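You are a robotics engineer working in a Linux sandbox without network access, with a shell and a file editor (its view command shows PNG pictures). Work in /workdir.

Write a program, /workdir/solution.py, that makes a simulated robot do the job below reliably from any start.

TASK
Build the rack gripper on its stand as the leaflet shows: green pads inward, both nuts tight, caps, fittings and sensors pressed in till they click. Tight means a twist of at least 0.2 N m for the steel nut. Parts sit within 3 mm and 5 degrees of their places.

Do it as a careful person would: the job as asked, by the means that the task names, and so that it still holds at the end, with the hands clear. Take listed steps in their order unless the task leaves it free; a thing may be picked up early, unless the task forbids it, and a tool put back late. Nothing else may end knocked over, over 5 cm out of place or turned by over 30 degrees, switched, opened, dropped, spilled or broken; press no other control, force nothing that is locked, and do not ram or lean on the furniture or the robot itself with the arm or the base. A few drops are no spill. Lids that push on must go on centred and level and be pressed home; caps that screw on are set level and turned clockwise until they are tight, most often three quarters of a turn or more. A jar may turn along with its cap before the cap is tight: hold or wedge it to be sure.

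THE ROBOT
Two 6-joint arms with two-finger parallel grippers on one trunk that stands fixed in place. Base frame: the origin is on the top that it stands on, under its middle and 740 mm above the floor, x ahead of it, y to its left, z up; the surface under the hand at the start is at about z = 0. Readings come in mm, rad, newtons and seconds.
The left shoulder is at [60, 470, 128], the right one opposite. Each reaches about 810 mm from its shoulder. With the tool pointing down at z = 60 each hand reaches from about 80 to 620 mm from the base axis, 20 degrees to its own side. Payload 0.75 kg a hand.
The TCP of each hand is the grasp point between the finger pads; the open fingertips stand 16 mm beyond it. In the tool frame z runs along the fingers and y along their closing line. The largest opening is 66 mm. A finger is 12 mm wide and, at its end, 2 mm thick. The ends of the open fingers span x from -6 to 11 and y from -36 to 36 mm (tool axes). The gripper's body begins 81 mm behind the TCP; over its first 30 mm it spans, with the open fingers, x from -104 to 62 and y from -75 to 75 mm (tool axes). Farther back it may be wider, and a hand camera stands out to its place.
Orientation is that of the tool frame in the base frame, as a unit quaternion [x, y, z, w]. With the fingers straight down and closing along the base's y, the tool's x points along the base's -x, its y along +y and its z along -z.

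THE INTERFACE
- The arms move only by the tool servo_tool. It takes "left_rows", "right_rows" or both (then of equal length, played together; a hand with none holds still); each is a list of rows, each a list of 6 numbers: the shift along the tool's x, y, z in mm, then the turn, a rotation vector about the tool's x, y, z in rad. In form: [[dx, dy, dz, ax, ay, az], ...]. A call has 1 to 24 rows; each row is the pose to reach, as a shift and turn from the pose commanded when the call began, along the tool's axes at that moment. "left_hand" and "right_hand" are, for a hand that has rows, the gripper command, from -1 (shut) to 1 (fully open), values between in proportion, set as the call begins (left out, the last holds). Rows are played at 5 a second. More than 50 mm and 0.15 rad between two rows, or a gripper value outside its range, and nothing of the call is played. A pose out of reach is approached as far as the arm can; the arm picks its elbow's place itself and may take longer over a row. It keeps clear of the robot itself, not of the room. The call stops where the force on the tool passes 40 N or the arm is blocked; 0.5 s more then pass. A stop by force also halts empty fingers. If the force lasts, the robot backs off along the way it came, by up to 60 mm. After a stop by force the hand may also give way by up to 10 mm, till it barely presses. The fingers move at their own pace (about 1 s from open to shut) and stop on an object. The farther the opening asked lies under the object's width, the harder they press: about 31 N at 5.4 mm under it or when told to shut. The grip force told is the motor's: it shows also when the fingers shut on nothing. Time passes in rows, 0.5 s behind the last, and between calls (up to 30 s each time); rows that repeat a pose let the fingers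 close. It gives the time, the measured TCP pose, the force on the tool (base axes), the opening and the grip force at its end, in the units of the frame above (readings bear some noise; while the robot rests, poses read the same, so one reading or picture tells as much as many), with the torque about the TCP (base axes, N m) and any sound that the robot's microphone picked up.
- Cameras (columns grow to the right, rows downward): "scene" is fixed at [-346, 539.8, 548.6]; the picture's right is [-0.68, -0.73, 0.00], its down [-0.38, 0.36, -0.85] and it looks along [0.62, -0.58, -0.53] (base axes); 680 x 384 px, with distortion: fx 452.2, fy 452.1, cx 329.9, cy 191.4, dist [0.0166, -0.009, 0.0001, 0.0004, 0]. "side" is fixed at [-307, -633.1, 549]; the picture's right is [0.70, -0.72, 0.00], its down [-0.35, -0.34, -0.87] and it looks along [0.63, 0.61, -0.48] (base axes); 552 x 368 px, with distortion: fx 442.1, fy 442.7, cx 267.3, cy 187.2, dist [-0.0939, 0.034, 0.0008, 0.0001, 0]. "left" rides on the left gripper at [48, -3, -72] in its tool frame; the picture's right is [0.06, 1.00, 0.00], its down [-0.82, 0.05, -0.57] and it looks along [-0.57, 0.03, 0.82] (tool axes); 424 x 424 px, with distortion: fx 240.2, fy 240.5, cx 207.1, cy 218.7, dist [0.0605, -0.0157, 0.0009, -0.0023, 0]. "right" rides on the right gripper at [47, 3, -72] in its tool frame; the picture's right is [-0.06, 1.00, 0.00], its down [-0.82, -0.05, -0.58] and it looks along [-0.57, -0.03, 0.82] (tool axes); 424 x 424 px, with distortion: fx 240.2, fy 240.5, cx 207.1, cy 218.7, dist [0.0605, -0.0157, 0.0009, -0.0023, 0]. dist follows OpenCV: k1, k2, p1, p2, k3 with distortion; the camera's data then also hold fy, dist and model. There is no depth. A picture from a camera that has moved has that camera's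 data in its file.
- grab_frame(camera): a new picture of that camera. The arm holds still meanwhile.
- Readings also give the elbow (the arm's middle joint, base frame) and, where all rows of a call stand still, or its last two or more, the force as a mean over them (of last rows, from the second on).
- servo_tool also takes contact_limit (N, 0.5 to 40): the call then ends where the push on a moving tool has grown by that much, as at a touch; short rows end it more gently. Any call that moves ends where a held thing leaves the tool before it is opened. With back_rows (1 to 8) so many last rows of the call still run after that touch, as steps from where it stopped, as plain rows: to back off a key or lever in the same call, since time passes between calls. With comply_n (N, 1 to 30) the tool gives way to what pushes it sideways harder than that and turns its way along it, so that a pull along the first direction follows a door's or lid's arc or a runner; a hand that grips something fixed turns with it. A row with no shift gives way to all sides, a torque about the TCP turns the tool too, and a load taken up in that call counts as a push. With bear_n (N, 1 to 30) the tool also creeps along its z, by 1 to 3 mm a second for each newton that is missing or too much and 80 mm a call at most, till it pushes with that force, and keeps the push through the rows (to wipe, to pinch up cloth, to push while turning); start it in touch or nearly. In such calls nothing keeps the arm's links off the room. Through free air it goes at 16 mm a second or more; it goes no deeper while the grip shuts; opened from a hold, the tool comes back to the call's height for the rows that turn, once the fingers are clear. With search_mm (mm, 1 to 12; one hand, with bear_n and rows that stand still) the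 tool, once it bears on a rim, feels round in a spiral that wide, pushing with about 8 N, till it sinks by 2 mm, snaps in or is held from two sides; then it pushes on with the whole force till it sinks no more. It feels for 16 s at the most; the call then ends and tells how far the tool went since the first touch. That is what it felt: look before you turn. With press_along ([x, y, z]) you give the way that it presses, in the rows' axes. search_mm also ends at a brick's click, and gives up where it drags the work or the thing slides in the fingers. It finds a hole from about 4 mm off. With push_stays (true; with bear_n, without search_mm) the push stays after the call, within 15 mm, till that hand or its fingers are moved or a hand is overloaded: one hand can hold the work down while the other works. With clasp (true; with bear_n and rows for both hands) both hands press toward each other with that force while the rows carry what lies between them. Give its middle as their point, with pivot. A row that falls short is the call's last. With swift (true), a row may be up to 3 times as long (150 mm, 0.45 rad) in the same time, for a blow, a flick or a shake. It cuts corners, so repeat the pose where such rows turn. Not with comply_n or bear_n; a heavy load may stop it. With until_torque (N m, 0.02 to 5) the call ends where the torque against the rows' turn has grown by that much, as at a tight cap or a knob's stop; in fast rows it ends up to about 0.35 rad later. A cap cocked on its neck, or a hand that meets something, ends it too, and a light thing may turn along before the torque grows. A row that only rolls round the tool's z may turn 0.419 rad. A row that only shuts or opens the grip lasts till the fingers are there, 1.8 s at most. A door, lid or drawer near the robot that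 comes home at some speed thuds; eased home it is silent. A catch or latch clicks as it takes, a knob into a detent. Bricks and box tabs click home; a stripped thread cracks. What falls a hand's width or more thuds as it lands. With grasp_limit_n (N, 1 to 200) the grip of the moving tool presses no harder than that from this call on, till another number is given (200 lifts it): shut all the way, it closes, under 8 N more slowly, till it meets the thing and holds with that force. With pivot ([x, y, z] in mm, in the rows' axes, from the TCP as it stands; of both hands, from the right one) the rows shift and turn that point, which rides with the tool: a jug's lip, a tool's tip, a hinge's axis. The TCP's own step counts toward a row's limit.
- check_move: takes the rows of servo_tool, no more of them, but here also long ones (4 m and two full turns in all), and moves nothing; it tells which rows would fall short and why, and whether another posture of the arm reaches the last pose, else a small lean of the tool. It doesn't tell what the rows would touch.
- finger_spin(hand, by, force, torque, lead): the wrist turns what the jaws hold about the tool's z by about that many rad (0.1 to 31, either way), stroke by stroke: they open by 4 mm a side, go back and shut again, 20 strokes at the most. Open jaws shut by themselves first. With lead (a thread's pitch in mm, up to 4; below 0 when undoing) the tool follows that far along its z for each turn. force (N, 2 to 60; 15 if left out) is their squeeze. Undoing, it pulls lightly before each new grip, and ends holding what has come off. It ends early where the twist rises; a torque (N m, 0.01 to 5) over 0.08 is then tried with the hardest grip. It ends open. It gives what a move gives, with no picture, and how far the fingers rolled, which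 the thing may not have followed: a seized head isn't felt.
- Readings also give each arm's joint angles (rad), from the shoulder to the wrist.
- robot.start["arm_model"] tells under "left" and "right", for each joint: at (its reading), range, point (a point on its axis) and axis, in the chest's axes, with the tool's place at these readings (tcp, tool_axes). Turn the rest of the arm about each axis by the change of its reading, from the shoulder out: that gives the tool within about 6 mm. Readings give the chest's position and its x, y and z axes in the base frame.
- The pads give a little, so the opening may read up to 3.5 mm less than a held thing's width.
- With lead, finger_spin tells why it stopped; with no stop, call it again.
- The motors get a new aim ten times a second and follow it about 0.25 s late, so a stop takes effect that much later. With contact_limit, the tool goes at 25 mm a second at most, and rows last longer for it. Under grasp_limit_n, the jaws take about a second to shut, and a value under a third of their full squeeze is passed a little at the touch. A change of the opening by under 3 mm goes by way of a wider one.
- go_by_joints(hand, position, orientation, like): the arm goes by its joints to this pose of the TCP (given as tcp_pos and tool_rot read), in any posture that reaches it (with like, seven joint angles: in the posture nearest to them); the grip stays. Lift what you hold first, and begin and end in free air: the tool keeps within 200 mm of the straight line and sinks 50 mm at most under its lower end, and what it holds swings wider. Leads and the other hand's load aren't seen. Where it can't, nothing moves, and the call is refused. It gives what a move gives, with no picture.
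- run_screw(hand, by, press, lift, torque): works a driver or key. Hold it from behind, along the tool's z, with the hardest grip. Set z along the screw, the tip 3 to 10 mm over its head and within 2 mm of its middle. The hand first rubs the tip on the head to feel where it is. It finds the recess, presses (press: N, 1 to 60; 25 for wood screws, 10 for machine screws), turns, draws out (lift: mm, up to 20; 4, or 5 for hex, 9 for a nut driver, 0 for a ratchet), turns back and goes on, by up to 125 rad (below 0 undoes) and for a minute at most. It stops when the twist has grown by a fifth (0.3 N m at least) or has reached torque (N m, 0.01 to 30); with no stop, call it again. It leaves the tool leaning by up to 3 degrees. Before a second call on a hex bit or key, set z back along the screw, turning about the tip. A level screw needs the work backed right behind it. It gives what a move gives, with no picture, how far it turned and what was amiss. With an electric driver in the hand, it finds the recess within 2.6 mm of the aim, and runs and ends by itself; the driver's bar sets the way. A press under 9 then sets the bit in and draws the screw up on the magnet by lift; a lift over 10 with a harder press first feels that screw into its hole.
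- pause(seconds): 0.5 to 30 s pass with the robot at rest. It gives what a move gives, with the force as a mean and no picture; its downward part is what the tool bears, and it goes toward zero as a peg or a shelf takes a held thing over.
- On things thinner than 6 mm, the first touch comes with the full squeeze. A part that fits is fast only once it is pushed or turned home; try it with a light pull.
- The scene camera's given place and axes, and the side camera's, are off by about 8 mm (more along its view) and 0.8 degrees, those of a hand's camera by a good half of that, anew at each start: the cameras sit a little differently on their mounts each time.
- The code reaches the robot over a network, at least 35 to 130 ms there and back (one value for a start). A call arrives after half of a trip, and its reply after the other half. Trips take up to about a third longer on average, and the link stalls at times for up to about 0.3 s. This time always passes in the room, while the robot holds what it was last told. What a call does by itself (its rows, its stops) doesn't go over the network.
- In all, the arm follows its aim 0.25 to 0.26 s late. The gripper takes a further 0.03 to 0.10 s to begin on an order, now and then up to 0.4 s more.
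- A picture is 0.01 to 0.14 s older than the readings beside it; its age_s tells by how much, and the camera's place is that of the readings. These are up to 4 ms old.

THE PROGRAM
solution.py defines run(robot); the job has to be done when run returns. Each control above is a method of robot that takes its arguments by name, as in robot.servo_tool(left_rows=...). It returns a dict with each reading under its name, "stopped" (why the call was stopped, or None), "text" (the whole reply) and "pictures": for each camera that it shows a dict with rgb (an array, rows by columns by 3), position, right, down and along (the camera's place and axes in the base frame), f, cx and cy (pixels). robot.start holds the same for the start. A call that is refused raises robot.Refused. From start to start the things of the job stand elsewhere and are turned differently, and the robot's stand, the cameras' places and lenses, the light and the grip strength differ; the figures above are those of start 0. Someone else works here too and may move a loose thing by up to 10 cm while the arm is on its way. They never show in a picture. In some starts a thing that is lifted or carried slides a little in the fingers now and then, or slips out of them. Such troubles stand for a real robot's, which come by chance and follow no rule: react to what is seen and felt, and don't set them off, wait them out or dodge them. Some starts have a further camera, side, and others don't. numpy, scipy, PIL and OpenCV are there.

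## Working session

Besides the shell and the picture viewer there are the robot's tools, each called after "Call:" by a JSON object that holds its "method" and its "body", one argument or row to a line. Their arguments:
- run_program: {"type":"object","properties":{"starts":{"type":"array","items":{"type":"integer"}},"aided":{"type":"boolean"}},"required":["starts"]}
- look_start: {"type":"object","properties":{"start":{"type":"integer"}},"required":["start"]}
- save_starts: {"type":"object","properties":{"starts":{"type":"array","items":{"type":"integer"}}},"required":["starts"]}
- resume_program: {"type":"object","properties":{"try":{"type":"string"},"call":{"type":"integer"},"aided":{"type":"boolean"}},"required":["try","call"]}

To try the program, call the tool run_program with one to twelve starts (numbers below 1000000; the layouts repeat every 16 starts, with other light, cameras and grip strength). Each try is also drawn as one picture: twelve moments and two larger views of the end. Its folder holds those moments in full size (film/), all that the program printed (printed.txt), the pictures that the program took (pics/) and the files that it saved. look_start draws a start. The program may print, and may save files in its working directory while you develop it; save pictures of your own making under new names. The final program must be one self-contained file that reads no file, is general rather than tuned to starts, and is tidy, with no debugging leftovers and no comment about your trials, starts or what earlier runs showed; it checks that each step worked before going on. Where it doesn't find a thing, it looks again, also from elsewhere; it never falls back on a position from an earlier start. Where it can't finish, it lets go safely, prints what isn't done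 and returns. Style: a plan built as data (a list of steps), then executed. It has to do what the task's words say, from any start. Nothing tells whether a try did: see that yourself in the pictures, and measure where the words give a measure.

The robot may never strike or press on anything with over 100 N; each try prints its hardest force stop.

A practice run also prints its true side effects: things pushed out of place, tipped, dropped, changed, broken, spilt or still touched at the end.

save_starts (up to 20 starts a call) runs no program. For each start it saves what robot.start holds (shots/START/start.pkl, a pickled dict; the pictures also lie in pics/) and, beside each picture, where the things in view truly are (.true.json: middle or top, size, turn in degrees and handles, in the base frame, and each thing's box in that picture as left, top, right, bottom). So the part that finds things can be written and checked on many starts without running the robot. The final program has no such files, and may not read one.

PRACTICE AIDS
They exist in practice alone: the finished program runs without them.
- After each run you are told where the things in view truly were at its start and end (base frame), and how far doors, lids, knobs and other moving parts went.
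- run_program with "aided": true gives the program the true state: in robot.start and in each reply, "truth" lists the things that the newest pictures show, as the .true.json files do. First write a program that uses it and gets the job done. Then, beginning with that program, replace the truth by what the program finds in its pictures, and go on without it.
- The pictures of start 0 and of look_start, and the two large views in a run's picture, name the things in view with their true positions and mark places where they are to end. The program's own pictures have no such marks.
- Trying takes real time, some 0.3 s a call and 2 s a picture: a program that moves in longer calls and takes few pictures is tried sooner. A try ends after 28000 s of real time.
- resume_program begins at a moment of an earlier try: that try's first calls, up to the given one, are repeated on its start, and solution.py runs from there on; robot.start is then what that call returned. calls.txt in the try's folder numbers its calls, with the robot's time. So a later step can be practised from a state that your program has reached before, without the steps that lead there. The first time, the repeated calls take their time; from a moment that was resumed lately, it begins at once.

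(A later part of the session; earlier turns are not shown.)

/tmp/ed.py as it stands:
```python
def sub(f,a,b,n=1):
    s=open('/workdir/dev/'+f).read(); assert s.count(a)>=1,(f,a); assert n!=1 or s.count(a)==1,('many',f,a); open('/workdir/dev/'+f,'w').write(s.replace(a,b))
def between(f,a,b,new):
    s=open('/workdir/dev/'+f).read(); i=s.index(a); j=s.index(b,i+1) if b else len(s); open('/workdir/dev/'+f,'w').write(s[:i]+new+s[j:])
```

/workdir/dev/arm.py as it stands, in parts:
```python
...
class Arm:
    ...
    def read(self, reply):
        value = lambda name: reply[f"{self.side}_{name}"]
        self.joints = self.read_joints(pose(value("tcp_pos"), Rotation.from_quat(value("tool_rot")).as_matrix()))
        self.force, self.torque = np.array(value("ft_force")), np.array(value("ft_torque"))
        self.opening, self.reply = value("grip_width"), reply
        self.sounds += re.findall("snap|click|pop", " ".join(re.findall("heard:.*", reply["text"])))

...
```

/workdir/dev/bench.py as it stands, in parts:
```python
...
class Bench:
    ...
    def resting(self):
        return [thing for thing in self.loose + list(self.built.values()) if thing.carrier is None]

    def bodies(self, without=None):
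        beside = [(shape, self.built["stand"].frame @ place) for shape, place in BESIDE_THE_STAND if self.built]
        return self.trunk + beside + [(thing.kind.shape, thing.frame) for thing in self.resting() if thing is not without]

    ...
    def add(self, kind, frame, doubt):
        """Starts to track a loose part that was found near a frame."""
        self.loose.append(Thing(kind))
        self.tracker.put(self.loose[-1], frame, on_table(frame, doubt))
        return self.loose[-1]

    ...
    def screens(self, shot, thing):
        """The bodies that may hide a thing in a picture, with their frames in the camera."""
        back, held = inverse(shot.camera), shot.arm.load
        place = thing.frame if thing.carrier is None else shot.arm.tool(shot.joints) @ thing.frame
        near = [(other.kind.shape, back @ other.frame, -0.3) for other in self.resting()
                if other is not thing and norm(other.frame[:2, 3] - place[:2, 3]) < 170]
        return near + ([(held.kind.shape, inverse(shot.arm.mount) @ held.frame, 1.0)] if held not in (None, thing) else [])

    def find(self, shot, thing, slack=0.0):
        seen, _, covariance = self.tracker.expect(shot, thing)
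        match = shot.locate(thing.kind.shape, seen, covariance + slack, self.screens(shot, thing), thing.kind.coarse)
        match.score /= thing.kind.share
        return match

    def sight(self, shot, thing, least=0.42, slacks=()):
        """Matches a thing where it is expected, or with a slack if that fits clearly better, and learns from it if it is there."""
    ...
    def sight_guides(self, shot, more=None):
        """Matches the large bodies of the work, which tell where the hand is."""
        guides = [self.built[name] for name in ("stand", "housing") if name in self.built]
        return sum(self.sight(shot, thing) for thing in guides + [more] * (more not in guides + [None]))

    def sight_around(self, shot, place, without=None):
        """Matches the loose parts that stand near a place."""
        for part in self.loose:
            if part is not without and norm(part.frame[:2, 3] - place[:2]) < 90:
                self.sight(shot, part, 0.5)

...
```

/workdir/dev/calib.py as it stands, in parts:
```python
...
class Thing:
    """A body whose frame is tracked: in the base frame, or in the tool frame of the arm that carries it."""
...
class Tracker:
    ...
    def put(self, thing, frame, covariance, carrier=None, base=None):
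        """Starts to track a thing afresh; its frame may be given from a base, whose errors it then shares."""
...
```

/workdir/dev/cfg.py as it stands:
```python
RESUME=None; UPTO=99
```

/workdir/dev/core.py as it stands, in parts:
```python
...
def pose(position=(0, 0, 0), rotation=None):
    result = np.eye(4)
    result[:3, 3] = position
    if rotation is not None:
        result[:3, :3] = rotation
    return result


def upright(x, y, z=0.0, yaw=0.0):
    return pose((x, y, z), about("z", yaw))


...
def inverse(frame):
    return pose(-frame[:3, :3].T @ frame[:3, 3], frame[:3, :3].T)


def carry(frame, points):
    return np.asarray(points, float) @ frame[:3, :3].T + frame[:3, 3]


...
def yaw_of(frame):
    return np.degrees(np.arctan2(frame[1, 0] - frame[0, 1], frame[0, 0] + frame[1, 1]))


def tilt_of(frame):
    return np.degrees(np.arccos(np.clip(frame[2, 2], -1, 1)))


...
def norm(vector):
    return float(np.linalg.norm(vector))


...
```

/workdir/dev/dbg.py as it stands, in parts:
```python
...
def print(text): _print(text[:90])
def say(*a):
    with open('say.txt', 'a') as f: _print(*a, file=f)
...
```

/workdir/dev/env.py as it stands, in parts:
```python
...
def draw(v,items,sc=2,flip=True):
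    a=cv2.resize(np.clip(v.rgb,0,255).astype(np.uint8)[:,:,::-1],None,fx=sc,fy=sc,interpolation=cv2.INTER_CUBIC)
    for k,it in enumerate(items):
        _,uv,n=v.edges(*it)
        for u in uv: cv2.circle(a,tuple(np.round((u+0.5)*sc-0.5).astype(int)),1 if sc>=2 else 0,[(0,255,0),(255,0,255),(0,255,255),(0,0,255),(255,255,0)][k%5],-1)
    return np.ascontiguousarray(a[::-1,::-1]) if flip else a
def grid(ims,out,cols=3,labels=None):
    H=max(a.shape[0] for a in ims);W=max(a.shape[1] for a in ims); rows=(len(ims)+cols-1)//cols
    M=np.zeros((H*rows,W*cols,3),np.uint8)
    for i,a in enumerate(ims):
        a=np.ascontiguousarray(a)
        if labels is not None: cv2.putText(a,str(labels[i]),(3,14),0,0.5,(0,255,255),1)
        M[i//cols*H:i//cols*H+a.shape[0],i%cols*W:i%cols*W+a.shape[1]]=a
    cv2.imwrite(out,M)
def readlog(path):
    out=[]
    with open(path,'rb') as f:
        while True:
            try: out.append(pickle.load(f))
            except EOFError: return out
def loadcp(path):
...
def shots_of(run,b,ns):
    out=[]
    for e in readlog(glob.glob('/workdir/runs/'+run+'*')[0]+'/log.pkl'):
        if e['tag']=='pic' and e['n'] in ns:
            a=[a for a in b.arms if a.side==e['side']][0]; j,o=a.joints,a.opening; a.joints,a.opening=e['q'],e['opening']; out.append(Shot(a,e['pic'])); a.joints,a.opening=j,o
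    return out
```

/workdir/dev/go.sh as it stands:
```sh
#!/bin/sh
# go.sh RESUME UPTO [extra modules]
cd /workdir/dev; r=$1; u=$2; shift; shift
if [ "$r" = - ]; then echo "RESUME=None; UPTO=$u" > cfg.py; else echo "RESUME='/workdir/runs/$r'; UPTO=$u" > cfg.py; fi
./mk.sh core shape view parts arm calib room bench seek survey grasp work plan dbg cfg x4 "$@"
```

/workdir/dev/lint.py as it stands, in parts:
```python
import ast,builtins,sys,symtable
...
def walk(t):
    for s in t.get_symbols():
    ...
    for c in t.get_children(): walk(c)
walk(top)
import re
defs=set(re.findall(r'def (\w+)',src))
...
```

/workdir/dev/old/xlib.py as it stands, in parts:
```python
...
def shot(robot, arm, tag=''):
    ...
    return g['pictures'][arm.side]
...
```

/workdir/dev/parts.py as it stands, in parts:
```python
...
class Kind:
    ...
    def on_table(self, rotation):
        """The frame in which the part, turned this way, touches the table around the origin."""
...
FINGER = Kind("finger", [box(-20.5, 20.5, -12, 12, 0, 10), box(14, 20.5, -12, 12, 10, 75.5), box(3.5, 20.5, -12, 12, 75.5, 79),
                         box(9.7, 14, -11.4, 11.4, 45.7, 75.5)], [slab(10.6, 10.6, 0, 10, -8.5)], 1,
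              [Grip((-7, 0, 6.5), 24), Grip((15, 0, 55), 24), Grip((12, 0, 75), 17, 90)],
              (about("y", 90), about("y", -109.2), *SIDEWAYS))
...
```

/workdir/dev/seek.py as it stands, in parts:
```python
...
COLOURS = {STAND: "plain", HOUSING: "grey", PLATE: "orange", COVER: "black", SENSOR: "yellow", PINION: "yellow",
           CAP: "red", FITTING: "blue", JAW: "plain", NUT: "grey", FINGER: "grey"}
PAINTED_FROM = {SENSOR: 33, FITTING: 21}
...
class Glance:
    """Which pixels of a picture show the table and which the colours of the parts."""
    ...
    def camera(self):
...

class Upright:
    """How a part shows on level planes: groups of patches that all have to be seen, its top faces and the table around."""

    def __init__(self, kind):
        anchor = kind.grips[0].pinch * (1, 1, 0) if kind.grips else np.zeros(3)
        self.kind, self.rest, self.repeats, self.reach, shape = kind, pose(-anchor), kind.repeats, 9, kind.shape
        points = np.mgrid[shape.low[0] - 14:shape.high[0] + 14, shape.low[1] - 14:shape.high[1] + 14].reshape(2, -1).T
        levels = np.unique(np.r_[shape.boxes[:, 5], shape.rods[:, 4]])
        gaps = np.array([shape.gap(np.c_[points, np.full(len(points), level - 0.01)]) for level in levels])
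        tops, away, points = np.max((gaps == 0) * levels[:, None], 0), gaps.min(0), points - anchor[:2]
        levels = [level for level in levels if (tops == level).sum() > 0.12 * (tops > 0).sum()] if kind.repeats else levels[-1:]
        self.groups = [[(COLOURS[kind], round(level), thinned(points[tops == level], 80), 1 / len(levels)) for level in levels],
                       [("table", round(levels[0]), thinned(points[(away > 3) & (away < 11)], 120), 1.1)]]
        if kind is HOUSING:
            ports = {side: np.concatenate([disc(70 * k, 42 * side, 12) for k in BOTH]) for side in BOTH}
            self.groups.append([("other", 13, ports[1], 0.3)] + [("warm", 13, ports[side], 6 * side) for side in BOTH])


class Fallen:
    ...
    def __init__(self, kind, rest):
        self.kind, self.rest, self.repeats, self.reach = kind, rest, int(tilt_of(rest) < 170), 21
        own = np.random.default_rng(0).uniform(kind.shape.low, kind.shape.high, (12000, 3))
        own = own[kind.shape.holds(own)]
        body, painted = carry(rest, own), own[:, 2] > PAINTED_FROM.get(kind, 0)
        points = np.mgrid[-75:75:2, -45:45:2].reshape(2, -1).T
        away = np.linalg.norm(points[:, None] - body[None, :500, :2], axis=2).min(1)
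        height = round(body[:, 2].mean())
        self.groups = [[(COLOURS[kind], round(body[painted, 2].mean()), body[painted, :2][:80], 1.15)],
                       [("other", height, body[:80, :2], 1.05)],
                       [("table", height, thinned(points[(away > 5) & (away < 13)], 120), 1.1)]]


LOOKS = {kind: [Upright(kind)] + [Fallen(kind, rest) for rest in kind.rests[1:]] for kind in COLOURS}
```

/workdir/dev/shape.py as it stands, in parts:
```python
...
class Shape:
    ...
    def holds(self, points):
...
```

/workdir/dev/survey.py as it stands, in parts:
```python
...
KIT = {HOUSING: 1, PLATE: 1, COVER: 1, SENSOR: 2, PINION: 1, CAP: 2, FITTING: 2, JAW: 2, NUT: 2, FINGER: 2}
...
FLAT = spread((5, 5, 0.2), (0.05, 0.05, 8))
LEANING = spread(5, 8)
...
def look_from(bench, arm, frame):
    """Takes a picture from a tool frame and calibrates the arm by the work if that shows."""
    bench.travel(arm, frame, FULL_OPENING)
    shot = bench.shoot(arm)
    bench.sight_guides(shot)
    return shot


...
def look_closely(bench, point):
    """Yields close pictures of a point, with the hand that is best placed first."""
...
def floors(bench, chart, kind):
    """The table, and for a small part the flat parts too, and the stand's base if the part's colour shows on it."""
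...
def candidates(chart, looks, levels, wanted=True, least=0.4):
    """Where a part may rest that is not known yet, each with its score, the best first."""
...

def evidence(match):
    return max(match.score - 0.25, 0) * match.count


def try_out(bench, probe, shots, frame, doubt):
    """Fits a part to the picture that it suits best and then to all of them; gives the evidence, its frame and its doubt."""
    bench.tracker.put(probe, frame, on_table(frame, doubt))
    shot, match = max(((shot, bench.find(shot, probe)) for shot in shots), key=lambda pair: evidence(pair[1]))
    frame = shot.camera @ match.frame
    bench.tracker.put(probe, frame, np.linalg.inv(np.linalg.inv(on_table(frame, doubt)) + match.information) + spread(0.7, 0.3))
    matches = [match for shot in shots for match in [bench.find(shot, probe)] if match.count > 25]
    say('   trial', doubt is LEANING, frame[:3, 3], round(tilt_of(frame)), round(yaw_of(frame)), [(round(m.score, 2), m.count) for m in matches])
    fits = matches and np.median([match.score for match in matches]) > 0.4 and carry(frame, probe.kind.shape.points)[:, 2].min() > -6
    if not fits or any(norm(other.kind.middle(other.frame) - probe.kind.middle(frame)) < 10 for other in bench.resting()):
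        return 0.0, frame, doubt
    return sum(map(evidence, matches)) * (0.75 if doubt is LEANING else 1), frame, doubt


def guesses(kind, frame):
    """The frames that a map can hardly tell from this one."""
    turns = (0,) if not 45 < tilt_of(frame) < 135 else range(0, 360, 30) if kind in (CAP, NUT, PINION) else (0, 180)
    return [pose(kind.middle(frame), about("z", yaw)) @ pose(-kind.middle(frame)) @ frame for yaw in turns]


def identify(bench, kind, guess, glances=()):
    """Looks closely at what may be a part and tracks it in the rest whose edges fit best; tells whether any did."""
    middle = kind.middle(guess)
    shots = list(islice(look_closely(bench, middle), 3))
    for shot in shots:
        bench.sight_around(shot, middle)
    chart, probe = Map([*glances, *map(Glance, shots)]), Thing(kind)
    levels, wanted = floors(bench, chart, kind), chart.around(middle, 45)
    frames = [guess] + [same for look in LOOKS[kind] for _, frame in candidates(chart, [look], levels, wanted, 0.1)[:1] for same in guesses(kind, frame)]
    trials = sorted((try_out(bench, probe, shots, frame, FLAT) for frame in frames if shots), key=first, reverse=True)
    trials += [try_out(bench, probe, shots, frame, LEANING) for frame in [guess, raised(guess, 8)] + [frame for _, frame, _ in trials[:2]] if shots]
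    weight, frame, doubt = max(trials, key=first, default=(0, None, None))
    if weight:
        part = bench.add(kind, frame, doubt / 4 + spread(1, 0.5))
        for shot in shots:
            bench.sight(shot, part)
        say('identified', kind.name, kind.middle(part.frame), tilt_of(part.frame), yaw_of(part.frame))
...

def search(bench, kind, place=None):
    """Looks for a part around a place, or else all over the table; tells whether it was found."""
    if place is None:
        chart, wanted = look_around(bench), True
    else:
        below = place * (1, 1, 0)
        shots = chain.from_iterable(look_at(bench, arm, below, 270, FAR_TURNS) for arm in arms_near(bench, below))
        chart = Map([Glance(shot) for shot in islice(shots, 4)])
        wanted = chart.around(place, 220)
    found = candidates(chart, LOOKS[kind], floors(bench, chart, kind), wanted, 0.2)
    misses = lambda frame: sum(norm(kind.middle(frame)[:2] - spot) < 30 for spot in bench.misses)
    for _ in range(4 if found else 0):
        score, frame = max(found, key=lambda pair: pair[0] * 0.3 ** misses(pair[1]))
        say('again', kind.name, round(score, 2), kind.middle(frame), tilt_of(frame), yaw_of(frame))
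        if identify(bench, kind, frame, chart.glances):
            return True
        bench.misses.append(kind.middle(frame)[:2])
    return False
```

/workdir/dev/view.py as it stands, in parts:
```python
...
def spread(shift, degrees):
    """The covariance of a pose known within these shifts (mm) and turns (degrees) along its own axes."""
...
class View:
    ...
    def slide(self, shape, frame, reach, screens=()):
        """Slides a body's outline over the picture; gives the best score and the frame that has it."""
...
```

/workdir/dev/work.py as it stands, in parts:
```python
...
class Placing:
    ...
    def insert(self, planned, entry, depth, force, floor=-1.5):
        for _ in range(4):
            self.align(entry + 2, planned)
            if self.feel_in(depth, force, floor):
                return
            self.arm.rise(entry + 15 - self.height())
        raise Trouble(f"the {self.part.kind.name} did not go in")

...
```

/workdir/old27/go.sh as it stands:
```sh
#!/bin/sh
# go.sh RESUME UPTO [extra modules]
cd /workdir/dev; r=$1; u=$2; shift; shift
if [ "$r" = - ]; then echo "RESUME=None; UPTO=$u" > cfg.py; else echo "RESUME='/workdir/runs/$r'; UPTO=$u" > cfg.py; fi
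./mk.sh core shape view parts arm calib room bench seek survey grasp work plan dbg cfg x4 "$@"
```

```bash
cd /workdir/dev; python3 - <<'EOF'
import re,glob,ast,numpy as np
for f in sorted(glob.glob('/workdir/runs/031*/say.txt')):
    T=[]
    for l in open(f):
        if l.startswith('again') or l.startswith('   set down'): T=[]
        if l.startswith('   trial'):
            m=eval(re.search(r'\[\(.*\)\]|\[\]\s*$',l)[0]); T.append((sum(max(s-.25,0)*n for s,n in m),l.strip()[:140]))
        if l.startswith('identified'):
            T.sort(reverse=True); print(l.strip()[:60]); [print('     ',round(w),t) for w,t in T[:3]]
EOF
```

```text
identified sensor [ 313.56 -413.92    7.94] 94.8675320588843
      182 trial False [ 312.59 -394.14    9.5 ] 95 -89 [(0.54, 207), (0.5, 260), (0.46, 269)]
      182 trial False [ 312.59 -394.14    9.5 ] 95 -89 [(0.54, 207), (0.5, 260), (0.46, 269)]
      174 trial True [ 311.75 -394.44   11.95] 98 -84 [(0.54, 262), (0.46, 260), (0.41, 270)]
identified sensor [131.98  26.51   7.05] 95.00002774363146 1
      200 trial True [148.79  17.21   8.74] 95 151 [(0.44, 253), (0.53, 261), (0.55, 262)]
      200 trial True [148.52  17.61   8.06] 95 151 [(0.44, 253), (0.53, 261), (0.55, 262)]
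      200 trial True [148.41  17.77   7.8 ] 95 151 [(0.44, 253), (0.53, 261), (0.55, 262)]
identified sensor [151.56  20.33  17.82] 0.2724528921746105 
      255 trial True [151.87  18.62  -3.66] 1 45 [(0.59, 256), (0.58, 254), (0.58, 256)]
      255 trial True [151.84  18.75  -3.44] 1 45 [(0.59, 256), (0.58, 254), (0.58, 256)]
      255 trial True [151.77  19.09  -2.9 ] 1 45 [(0.59, 256), (0.58, 254), (0.58, 256)]
identified fitting [ 487.51 -176.77   11.42] 0.0223280880894
      163 trial True [ 487.88 -176.63   -2.79] 1 0 [(0.4, 223), (0.57, 223), (0.51, 223)]
      163 trial True [ 487.73 -176.41   -3.23] 1 0 [(0.4, 223), (0.57, 223), (0.51, 223)]
      163 trial True [ 487.62 -176.25   -3.52] 1 0 [(0.4, 223), (0.57, 223), (0.51, 223)]
identified cap [295.16 118.87   7.15] 0.40171246621342127 0.
      200 trial True [291.82 117.    -4.61] 2 0 [(0.62, 164), (0.59, 164), (0.76, 163)]
      183 trial False [294.52 118.89  -0.95] 0 0 [(0.57, 164), (0.57, 164), (0.73, 163)]
      117 trial False [295.53 119.67  15.26] 180 168 [(0.46, 144), (0.53, 144), (0.57, 145)]
identified finger [ 349.29 -481.76   40.03] 0.12645284066501
      259 trial True [ 349.6  -481.71    0.17] 0 1 [(0.62, 255), (0.51, 289), (0.56, 288)]
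      259 trial True [ 349.6  -481.7     0.17] 0 1 [(0.62, 255), (0.51, 289), (0.56, 288)]
      259 trial True [ 349.6  -481.7     0.17] 0 1 [(0.62, 255), (0.51, 289), (0.56, 288)]
identified pinion [  80.38 -138.33   11.72] 0.18445079397028
      138 trial False [  79.48 -138.38    1.45] 0 0 [(0.51, 189), (0.56, 189), (0.41, 189)]
      136 trial True [  80.34 -138.02    2.24] 2 0 [(0.5, 189), (0.57, 189), (0.4, 191)]
      78 trial True [  77.97 -138.12   20.65] 172 -6 [(0.41, 177), (0.48, 181), (0.3, 168)]
identified sensor [ 514.49 -287.05    7.86] 94.7867802736883
      246 trial True [ 495.69 -290.41    8.35] 95 8 [(0.61, 217), (0.58, 262), (0.55, 270)]
      245 trial True [ 495.63 -290.39    8.43] 95 8 [(0.61, 216), (0.58, 262), (0.55, 269)]
      245 trial True [ 495.63 -290.39    8.43] 95 8 [(0.61, 216), (0.58, 262), (0.55, 269)]
identified sensor [110.03  41.22  20.53] 0.6128860827822081 
      306 trial True [110.41  40.89   0.59] 1 0 [(0.62, 257), (0.69, 257), (0.65, 245)]
      304 trial True [110.57  40.68   1.03] 1 -60 [(0.62, 256), (0.69, 257), (0.64, 246)]
      304 trial True [110.42  40.87   0.6 ] 1 -60 [(0.62, 256), (0.69, 257), (0.64, 246)]
identified fitting [ 525.76 -331.27    7.75] 89.734259390301
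      155 trial True [ 539.31 -328.42    6.78] 88 -170 [(0.66, 209), (0.53, 211), (0.29, 248)]
      155 trial True [ 539.31 -328.42    6.78] 88 -170 [(0.66, 209), (0.53, 211), (0.29, 248)]
      153 trial True [ 539.36 -328.62    7.07] 88 -170 [(0.66, 209), (0.52, 211), (0.29, 248)]
identified fitting [109.22 -42.81  14.46] 0.2540531950118341
      246 trial False [108.77 -42.76   0.1 ] 0 45 [(0.62, 227), (0.58, 229), (0.65, 217)]
      246 trial False [108.77 -42.76   0.11] 0 0 [(0.61, 229), (0.59, 228), (0.64, 220)]
      245 trial True [109.04 -42.95   0.34] 1 0 [(0.61, 229), (0.59, 228), (0.64, 219)]
identified cap [ 138.88 -186.29    7.55] 89.5796437927808 -1
      109 trial False [ 144.55 -180.      7.65] 90 -130 [(0.52, 164), (0.49, 152), (0.44, 147)]
      103 trial False [ 144.23 -179.87    7.73] 90 -125 [(0.5, 164), (0.49, 150), (0.43, 143)]
      81 trial False [ 135.06 -192.13    8.05] 90 52 [(0.47, 158), (0.44, 143), (0.38, 150)]
identified cap [192.95  61.96   7.99] 0.1485878358120688 -13
      185 trial False [192.38  61.94  -0.48] 0 -135 [(0.61, 164), (0.52, 164), (0.75, 163)]
      183 trial False [192.41  61.95  -0.45] 0 0 [(0.61, 163), (0.52, 163), (0.74, 164)]
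      152 trial True [189.2   60.92  -4.16] 2 0 [(0.64, 163), (0.18, 163), (0.79, 164)]
identified finger [514.31  38.2    2.37] 135.7751180246622 -
      131 trial True [500.69  14.07  35.08] 129 180 [(0.23, 202), (0.67, 227), (0.41, 222)]
      80 trial True [504.21  99.71  19.66] 12 162 [(0.62, 215), (0.11, 273), (0.13, 254)]
      58 trial True [474.37  41.64  30.1 ] 100 -84 [(0.35, 251), (0.31, 250), (0.32, 261)]
identified pinion [ 421.73 -178.17   10.6 ] 0.97922371157095
      147 trial True [ 423.29 -177.93    0.5 ] 4 0 [(0.5, 189), (0.57, 189), (0.46, 189)]
      134 trial False [ 422.05 -177.95    0.12] 0 0 [(0.48, 189), (0.51, 189), (0.47, 189)]
      106 trial True [ 422.23 -178.53   20.76] 176 2 [(0.45, 172), (0.51, 176), (0.4, 173)]
identified nut [ 140.97 -341.54    5.87] 0.5848598314668184 
      260 trial True [ 135.92 -342.48   -4.81] 2 0 [(0.71, 195), (0.69, 196), (0.68, 195)]
      256 trial False [ 137.87 -343.6    -2.55] 0 0 [(0.7, 196), (0.69, 196), (0.67, 195)]
      102 trial True [ 136.81 -342.74   15.  ] 178 -25 [(0.45, 182), (0.43, 183), (0.43, 182)]
```

```bash
cd /workdir/dev; cat > t16.py <<'EOF'
exec(open('/workdir/dev/env.py').read())
b=loadcp('031_start148/cp_761.pkl'); kind=FINGER
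for a in b.arms: a.load=None
N=shots_of('031_start148',b,(750,755,761)); print(b.built['stand'].frame[:3,3], yaw_of(b.built['stand'].frame))
middle=np.array([385,-59,39.5]); probe=Thing(kind)
def outlines(bench, probe, shot, middle):
    kind, found = probe.kind, []
    for rest in kind.rests:
        for yaw in range(0, 360, 10) if kind.repeats or 45 < tilt_of(rest) < 135 else (0,):
            probe.frame = upright(*middle[:2], 4, yaw) @ rest
            score, seen = shot.slide(kind.coarse, inverse(shot.camera) @ probe.frame, 70, bench.screens(shot, probe))
            eye, old = shot.camera[:3, 3], kind.middle(probe.frame)
            ray = kind.middle(shot.camera @ seen) - eye
            found.append((score, pose(eye + ray * (old[2] - eye[2]) / ray[2] - old) @ probe.frame))
    return sorted(found, key=first, reverse=True)
t=time.time()
for s in N:
    F=outlines(b,probe,s,middle); print(time.time()-t)
    for sc,f in F[:8]:
        print(round(sc,2),kind.middle(f),end=' '); try_out(b,probe,N,f,LEANING)
grid([draw(s,[],1) for s in N],'/workdir/v/o.png',3)
EOF
python3 t16.py
```

```text
[315.3   -6.17   0.18] 90.49433072628979
0.6788153648376465
0.52 [362.44 -72.7   13.68]    trial True [393.84 -47.95  22.01] 99 40 [(0.57, 182), (0.64, 244), (0.6, 251)]
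0.5 [368.76 -66.64  13.68]    trial True [339.   -90.92  24.16] 104 -136 [(0.57, 195), (0.11, 207), (0.1, 218)]
0.49 [352.52 -85.84  43.5 ]    trial True [344.28 -79.15   7.2 ] 14 -139 [(0.52, 175), (0.05, 226), (0.1, 254)]
0.47 [352.7  -88.43  43.5 ]    trial True [349.72 -76.62  14.56] 13 -139 [(0.56, 215), (0.06, 267), (0.08, 302)]
0.46 [352.75 -20.35  13.68]    trial True [348.17 -60.37  37.72] 92 -99 [(0.48, 176), (0.12, 251), (0.27, 178)]
0.42 [354.71 -23.36  13.68]    trial True [353.01 -48.68  27.06] 92 -107 [(0.39, 113), (0.14, 225), (0.62, 128)]
0.39 [347.84 -90.05  43.5 ]    trial True [346.9  -83.25  10.11] 7 40 [(0.39, 262), (0.08, 237), (0.09, 256)]
0.37 [364.37 -71.18  24.5 ]    trial True [325.06 -95.67  38.34] 90 39 [(0.03, 316), (0.34, 336), (0.1, 342)]
5.7765514850616455
0.56 [362.73 -70.55  13.68]    trial True [394.27 -48.28  22.52] 100 40 [(0.57, 183), (0.64, 244), (0.59, 251)]
0.45 [363.11 -72.94  13.68]    trial True [393.88 -47.98  22.05] 99 40 [(0.57, 182), (0.64, 244), (0.6, 251)]
0.45 [379.58  -7.5   13.68]    trial True [363.36 -40.8   11.3 ] 97 -114 [(0.74, 159), (0.14, 231), (0.61, 84)]
0.41 [359.35 -74.37  13.68]    trial True [331.1  -98.97  19.25] 93 -139 [(0.58, 199), (0.25, 240), (0.23, 198)]
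0.39 [378.08  -0.18  13.68]    trial True [363.45 -40.52  10.6 ] 97 -113 [(0.75, 155), (0.15, 231), (0.59, 83)]
0.38 [351.23 -58.71  24.5 ]    trial True [388.66 -49.76  29.3 ] 80 -142 [(0.38, 335), (0.12, 338), (0.15, 322)]
0.38 [362.46 -65.61  16.  ]    trial True [388.72 -41.86  15.28] 91 -31 [(0.15, 249), (0.43, 236), (0.14, 237)]
0.36 [307.01 -53.31  13.68]    trial True [295.02 -36.85  26.41] 106 154 [(0.18, 138), (0.06, 179), (0.02, 170)]
9.833293437957764
0.49 [365.48 -72.32  13.68]    trial True [393.62 -47.8   21.78] 99 40 [(0.57, 182), (0.65, 244), (0.6, 250)]
0.41 [361.97 -70.9   13.68]    trial True [393.79 -47.91  21.96] 99 40 [(0.57, 182), (0.64, 244), (0.6, 251)]
0.39 [357.18 -77.45  13.68]    trial True [312.18 -96.9   32.74] 113 -167 [(0.19, 183), (0.51, 190), (0.07, 251)]
0.36 [488.23 -77.21  13.68]    trial True [474.15 -67.76  47.86] 89 156 [(0.13, 35), (0.07, 33), (0.7, 228)]
0.35 [493.34 -67.87  13.68]    trial True [485.03 -48.84  25.74] 99 117 [(0.37, 162), (0.41, 249)]
0.34 [346.86 -55.76  16.  ]    trial True [310.86 -80.79  11.07] 86 -48 [(0.1, 202), (0.11, 208), (0.43, 219)]
0.34 [353.8  -80.53  16.  ]    trial True [ 323.65 -103.96   16.5 ] 96 132 [(0.08, 222), (0.08, 278), (0.39, 203)]
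0.34 [378.7    2.81  13.68]    trial True [368.54 -45.33  25.57] 99 -58 [(0.11, 237), (0.56, 194), (0.08, 213)]
```

View /workdir/v/o.png

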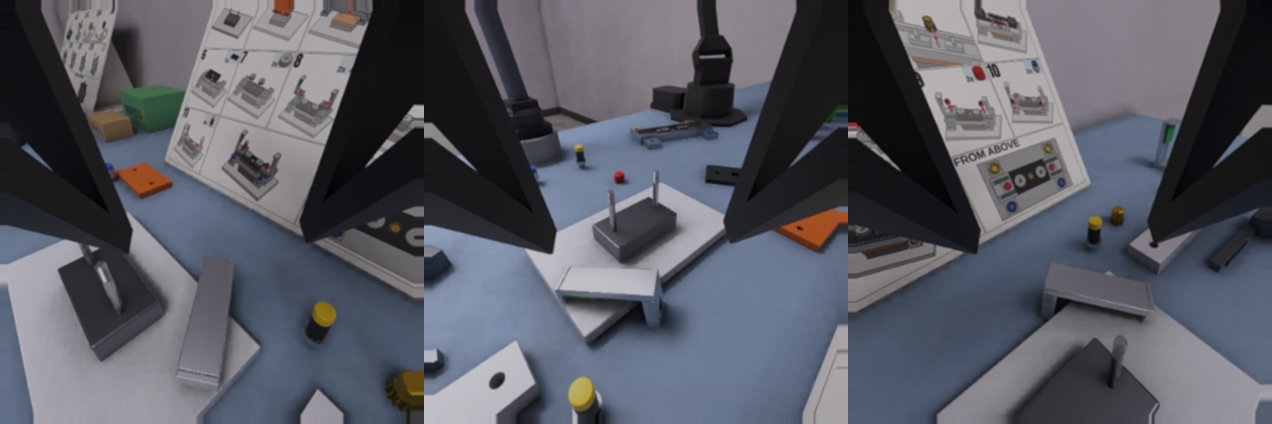

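```bash
cd /workdir/dev; cp survey.py old/survey_031.py; python3 - <<'EOF'
exec(open('/tmp/ed.py').read())
between('survey.py','def evidence(match):','def search(bench','''def evidence(match):
    return max(match.score - 0.25, 0) * match.count


def outlines(bench, probe, shot, guess):
    """The frames near a guess at which the outline of a part suits a picture best: the best of each rest, and the next best."""
    kind, eye, found = probe.kind, shot.camera[:3, 3], []
    spot = np.r_[kind.middle(guess)[:2], carry(guess, kind.shape.points)[:, 2].min()]
    for index, rest in enumerate(kind.rests):
        for yaw in range(0, 360, 10) if kind.repeats or 45 < tilt_of(rest) < 135 else (0,):
            probe.frame = upright(*spot, yaw) @ kind.on_table(rest[:3, :3])
            score, seen = shot.slide(kind.coarse, inverse(shot.camera) @ probe.frame, 70, bench.screens(shot, probe))
            old, ray = kind.middle(probe.frame) - eye, kind.middle(shot.camera @ seen) - eye
            found.append((score, index, pose(ray * old[2] / ray[2] - old) @ probe.frame))
    found.sort(key=first, reverse=True)
    return [frame for rank, (_, index, frame) in enumerate(found) if rank < 3 or all(index != other for _, other, _ in found[:rank])]


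def painted(glances, kind, frame):
    """The share of a part in this frame that the pictures show in its colour."""
    points, shares = carry(frame, kind.painted), []
    for glance in glances:
        seen = carry(inverse(glance.camera), points)
        at = np.float32(seen[None, :, :2] / seen[:, 2:] * glance.focus + glance.centre)
        shares.append(cv2.remap(glance.colours[kind.colour] * glance.free, at, None, cv2.INTER_NEAREST).mean() / 255)
    return max(shares)


def try_out(bench, probe, shots, frame, doubt):
    """Fits a part to the picture that it suits best and then to all of them; gives the evidence, its frame and its doubt."""
    kind = probe.kind
    bench.tracker.put(probe, frame, on_table(frame, doubt))
    shot, match = max(((shot, bench.find(shot, probe)) for shot in shots), key=lambda pair: evidence(pair[1]))
    frame = shot.camera @ match.frame
    bench.tracker.put(probe, frame, np.linalg.inv(np.linalg.inv(on_table(frame, doubt)) + match.information) + spread(0.7, 0.3))
    matches = [match for shot in shots for match in [bench.find(shot, probe)] if match.count > 25]
    say('   trial', doubt is LEANING, kind.middle(frame), round(tilt_of(frame)), round(yaw_of(frame)), [(round(m.score, 2), m.count) for m in matches])
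    fits = len(matches) > 1 and sorted(match.score for match in matches)[-2] > (0.48 if doubt is LEANING else 0.42)
    sunk = carry(frame, kind.shape.points)[:, 2].min() < -6
    if not fits or sunk or any(norm(other.kind.middle(other.frame) - kind.middle(frame)) < 10 for other in bench.resting()):
        return 0.0, frame, doubt
    return sum(map(evidence, matches)) * (0.75 if doubt is LEANING else 1), frame, doubt


def identify(bench, kind, guess):
    """Looks closely at what may be a part and tracks it in the rest whose edges fit best; tells whether any did."""
    shots, probe = list(islice(look_closely(bench, kind.middle(guess)), 3)), Thing(kind)
    for shot in shots:
        bench.sight_guides(shot)
        bench.sight_around(shot, kind.middle(guess))
    glances = [Glance(shot) for shot in shots]
    frames = [frame for shot in shots for frame in outlines(bench, probe, shot, guess) + [guess] * (shot is shots[0])]
    frames = [frame for frame in frames if painted(glances, kind, frame) > 0.25]
    trials = [try_out(bench, probe, shots, frame, doubt) for frame in frames for doubt in (FLAT, LEANING)]
    weight, frame, doubt = max(trials, key=first, default=(0, None, None))
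    if weight:
        say('   painted', painted(glances, kind, frame), len(frames))
        part = bench.add(kind, frame, doubt / 4 + spread(1, 0.5))
        for shot in shots:
            bench.sight(shot, part)
        say('identified', kind.name, kind.middle(part.frame), tilt_of(part.frame), yaw_of(part.frame))
    return weight > 0


''')
sub('survey.py','identify(bench, kind, frame, chart.glances)','identify(bench, kind, frame)')
sub('survey.py','''        bench.sight_guides(shot)
        bench.sight_around(shot, kind.middle(guess))''','''        bench.sight_around(shot, kind.middle(guess))''')
sub('survey.py','carry(frame, kind.painted), []','carry(frame, filling(kind, PAINTED_FROM.get(kind, 0))[:200]), []')
sub('survey.py','glance.colours[kind.colour]','glance.colours[COLOURS[kind]]')
sub('seek.py','''class Upright:''','''@cache
def filling(kind, lowest=0):
    """Points spread through a part, from a height on."""
    points = np.random.default_rng(0).uniform(kind.shape.low, kind.shape.high, (12000, 3))
    return points[kind.shape.holds(points) & (points[:, 2] > lowest)]


class Upright:''')
sub('seek.py','''        own = np.random.default_rng(0).uniform(kind.shape.low, kind.shape.high, (12000, 3))
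        own = own[kind.shape.holds(own)]
        body, painted = carry(rest, own), own[:, 2] > PAINTED_FROM.get(kind, 0)
''','''        body, painted = carry(rest, filling(kind)), carry(rest, filling(kind, PAINTED_FROM.get(kind, 0)))
''')
sub('seek.py','round(body[painted, 2].mean()), body[painted, :2][:80], 1.15)','round(painted[:, 2].mean()), painted[:80, :2], 1.15)')
EOF
cat > t17.py <<'EOF'
exec(open('/workdir/dev/env.py').read())
def say(*a):
    if 'trial' not in a[0] or '-v' in sys.argv: print('      ',*a)
KN={k.name:k for k in KIT}
for run in [a for a in sys.argv[1:] if a[0]!='-']:
  for path in sorted(glob.glob(f'/workdir/runs/{run}*')):
    run=os.path.basename(path); L=open(path+'/say.txt').read().split('\n'); pics=[e['n'] for e in readlog(path+'/log.pkl') if e['tag']=='pic']
    cps=sorted(int(re.findall(r'\d+',os.path.basename(f))[0]) for f in glob.glob(path+'/cp_*')); guess=None; n=0
    for i,l in enumerate(L):
        m=re.match(r' +(\d+) (see|[lr] rows)',l)
        if m: n=int(m[1])
        if l.startswith('again'):
            kind=[k for name,k in KN.items() if l.startswith('again '+name)][0]; v=[float(x) for x in re.findall(r'-?\d+\.?\d*(?:e-?\d+)?',l)]
            rest=min(kind.rests,key=lambda r:abs(tilt_of(r)-v[4])); f=upright(0,0,0,v[5])@rest; guess=pose(np.array(v[1:4])-kind.middle(f))@f
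            ns=[p for p in pics if p>n+2][:3]; nxt=[x for x in L[i+1:] if x.startswith(('again','identified','=='))][0]
            b=loadcp(f'{run}/cp_{[c for c in cps if c>=ns[-1]][0]}.pkl')
            if nxt.startswith('identified'): b.loose.pop()
            for a in b.arms: a.load=None
            b.loose=[p for p in b.loose if p.carrier is None]
            N=shots_of(run,b,ns); look_closely=lambda *a: iter(N); t=time.time()
            print(l[:60],'->',re.sub(r'(\.\d)\d+',r'\1',nxt)[:70]); print('      ',identify(b,kind,guess),round(time.time()-t))
EOF
python3 t17.py 031
```

```text
again sensor 1.0 [ 314.   -413.93    8.15] 95.0 -90.00000000 -> identified sensor [ 313.5 -413.9    7.9] 94.8 -87.8
          painted 0.9995490196078431 8
       identified sensor [ 313.69 -413.73    7.84] 94.8954343983316 -87.83038843172204
       True 7
again sensor 0.9 [134.06  25.96   8.15] 95.0 150.0 -> identified sensor [131.9  26.5   7.0] 95.0 150.7
          painted 0.8619607843137256 11
       identified sensor [131.97  26.78   6.89] 94.98472694498943 150.74877469963064
       True 9
again fitting 0.95 [ 490. -180.   14.] 0.0 0.0 -> identified fitting [ 487.5 -176.7   11.4] 0.0 0.0
          painted 0.9946470588235293 7
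       identified fitting [ 487.7  -177.19   12.29] 0.08229257538847957 0.03446613792593294
       True 4
again cap 1.0 [294.   118.     8.14] 90.0 180.0 -> identified cap [295.1 118.8   7.1] 0.4 0.1
          painted 0.9683725490196079 11
       identified cap [294.86 118.69   6.83] 0.40335397392022965 0.056777949584756474
       True 5
again finger 0.82 [ 348.96 -482.73   39.5 ] 0.0 -5.999999999 -> identified finger [ 349.2 -481.7   40.0] 0.1 0.7
          painted 0.6588627450980392 17
       identified finger [ 349.4  -481.76   39.94] 0.12812563491621093 0.8044002745325686
       True 22
again pinion 0.85 [  82.  -140.    10.5] 180.0 0.0 -> identified pinion [  80.3 -138.3   11.7] 0.1 0.0
          painted 0.9696666666666666 10
       identified pinion [  80.37 -139.1    11.13] 0.3082654448206405 0.00736567491704961
       True 4
again sensor 0.95 [ 517.93 -286.01    8.15] 95.0 6.000000000 -> identified sensor [ 514.4 -287.0    7.8] 94.7 8.3
          painted 0.9984509803921569 8
       identified sensor [ 514.42 -286.91    7.82] 94.80417352438134 8.343008870304985
       True 7
again fitting 0.94 [ 526.   -330.      8.54] 90.0 -168.0 -> identified fitting [ 525.7 -331.2    7.7] 89.7 -171.4
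          painted 0.9285294117647059 7
       identified fitting [ 525.8  -331.32    7.74] 89.74512021822011 -171.39625672106706
       True 4
again cap 0.96 [ 138.   -186.      8.14] 90.0 108.0 -> identified cap [ 138.8 -186.2    7.5] 89.5 -128.3
          painted 0.9879607843137255 16
       identified cap [ 139.05 -186.32    7.51] 89.58706885924832 -128.2877426485504
       True 7
again finger 0.86 [382. -10.  12.] 90.0 180.0 -> again finger 0.7 [ 538.  -218.    20.5] 90.0 -23.9
       False 17
again finger 0.79 [ 538.  -218.    20.5] 90.0 -23.9999999999 -> again finger 0.7 [ 350. -186.   12.] 90.0 17.9
       False 26
again finger 0.79 [ 350. -186.   12.] 90.0 17.99999999999999 -> again finger 0.7 [379.6 -56.8  39.5 ] 8.5e-07 -156.0
          painted 0.9946470588235293 17
       identified finger [ 360.09 -204.31   20.38] 91.15687689594502 120.93228075056955
       True 26
again finger 0.77 [379.61 -56.85  39.5 ] 8.537736462515939e- -> == checkpoint trouble call 761 time 1097.7
          painted 0.9895098039215686 21
       identified finger [362.   -71.34  16.7 ] 97.31479420351054 36.2867896018975
       True 24
again finger 0.89 [ 62. 266.  12.] 90.0 -18.00000000000001 -> again finger 0.8 [ 82. 314.  12.] 90.0 -18.0
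       False 13
again finger 0.86 [ 82. 314.  12.] 90.0 -18.00000000000001 -> again finger 0.7 [118.   230.     9.6] 109.2 102.0
       False 19
again finger 0.77 [118.   230.     9.68] 109.2 102.0 -> again finger 0.7 [486.    98.     9.6] 109.2 -84.0
       False 18
again finger 0.76 [486.    98.     9.68] 109.2 -84.000000000 -> identified finger [514.3  38.2    2.3] 135.7 -175.7
       False 20
again pinion 1.0 [ 422.  -178.    10.5] 180.0 0.0 -> identified pinion [ 421.7 -178.1   10.6 ] 0.9 -0.0
          painted 0.9803333333333334 12
       identified pinion [ 421.67 -178.13   10.6 ] 0.9650232957920686 -0.023333719968926973
       True 5
again nut 1.0 [ 138.   -346.     13.54] 90.0 0.0 -> identified nut [ 140.9 -341.5    5.8] 0.5 -0.1
          painted 0.8421764705882353 12
       identified nut [ 141.22 -341.41    6.14] 0.40495103490748513 -0.09751481463097823
       True 6
```

```bash
cd /workdir/dev; python3 - <<'EOF'
exec(open('/tmp/ed.py').read())
sub('survey.py','''    sunk = carry(frame, kind.shape.points)[:, 2].min() < -6
''','''    points = carry(frame, filling(kind)[:200])
    sunk = points[:, 2].min() < -6 or any(shape.holds(carry(inverse(place), points)).mean() > 0.2 for shape, place in bench.bodies())
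''')
sub('survey.py','''    found = candidates(chart, LOOKS[kind], floors(bench, chart, kind), wanted, 0.2)
''','''    found = candidates(chart, LOOKS[kind], floors(bench, chart, kind), wanted, 0.2)
    found += [(0.15, bench.built["stand"].frame @ upright(x, y, z)) for x in (-60, 60) for y, z in ((-45, 14), (45, 14), (0, 62))]
''')
sub('survey.py','for _ in range(4 if found else 0):','for _ in range(4):')
EOF
python3 t17.py 031_start148 2>&1 | grep -A3 "again finger" | cut -c1-150; python3 t15.py
```

```text
again finger 0.86 [382. -10.  12.] 90.0 180.0 -> again finger 0.7 [ 538.  -218.    20.5] 90.0 -23.9
       False 21
again finger 0.79 [ 538.  -218.    20.5] 90.0 -23.9999999999 -> again finger 0.7 [ 350. -186.   12.] 90.0 17.9
       False 24
again finger 0.79 [ 350. -186.   12.] 90.0 17.99999999999999 -> again finger 0.7 [379.6 -56.8  39.5 ] 8.5e-07 -156.0
          painted 0.9946470588235293 17
       identified finger [ 360.09 -204.31   20.38] 91.15687689594502 120.93228075056955
       True 29
again finger 0.77 [379.61 -56.85  39.5 ] 8.537736462515939e- -> == checkpoint trouble call 761 time 1097.7
          painted 0.9895098039215686 21
       identified finger [362.   -71.34  16.7 ] 97.31479420351054 36.2867896018975
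       True 31
again finger 0.89 [ 62. 266.  12.] 90.0 -18.00000000000001 -> again finger 0.8 [ 82. 314.  12.] 90.0 -18.0
       False 18
again finger 0.86 [ 82. 314.  12.] 90.0 -18.00000000000001 -> again finger 0.7 [118.   230.     9.6] 109.2 102.0
       False 23
again finger 0.77 [118.   230.     9.68] 109.2 102.0 -> again finger 0.7 [486.    98.     9.6] 109.2 -84.0
       False 22
again finger 0.76 [486.    98.     9.68] 109.2 -84.000000000 -> identified finger [514.3  38.2    2.3] 135.7 -175.7
       False 22
again pinion 1.0 [ 422.  -178.    10.5] 180.0 0.0 -> identified pinion [ 421.7 -178.1   10.6 ] 0.9 -0.0
          painted 0.9803333333333334 12
031_start148 4 3
again finger 0.56 [385.32 -59.2   39.5 ] 0.0 -131.99999999999997
   painted 0.9895098039215686 21
identified finger [362.   -71.35  16.7 ] 97.31477171147131 36.28368915532774
True 33.32124352455139
030_start142 4 3
again cover 0.88 [418.  86.   4.] 0.0 138.0
   painted 0.9905490196078431 10
identified cover [418.84  82.52  10.95] 8.341793614210731 135.37748465065943
True 19.03424906730652
030_start144 4 3
again cap 0.7 [479.99  50.     8.3 ] 0.0 0.0
   painted 0.9943725490196078 11
identified cap [488.22  49.52   6.66] 89.10272776207798 178.13809916874936
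True 6.31212306022644
```

```bash
cd /workdir/dev; ./go.sh - 99; cd ..; python3 dev/lint.py
```

```text
2184 /workdir/solution.py
unused __getattr__
unused __str__
unused persistent_id
unused persistent_load
unused run
```

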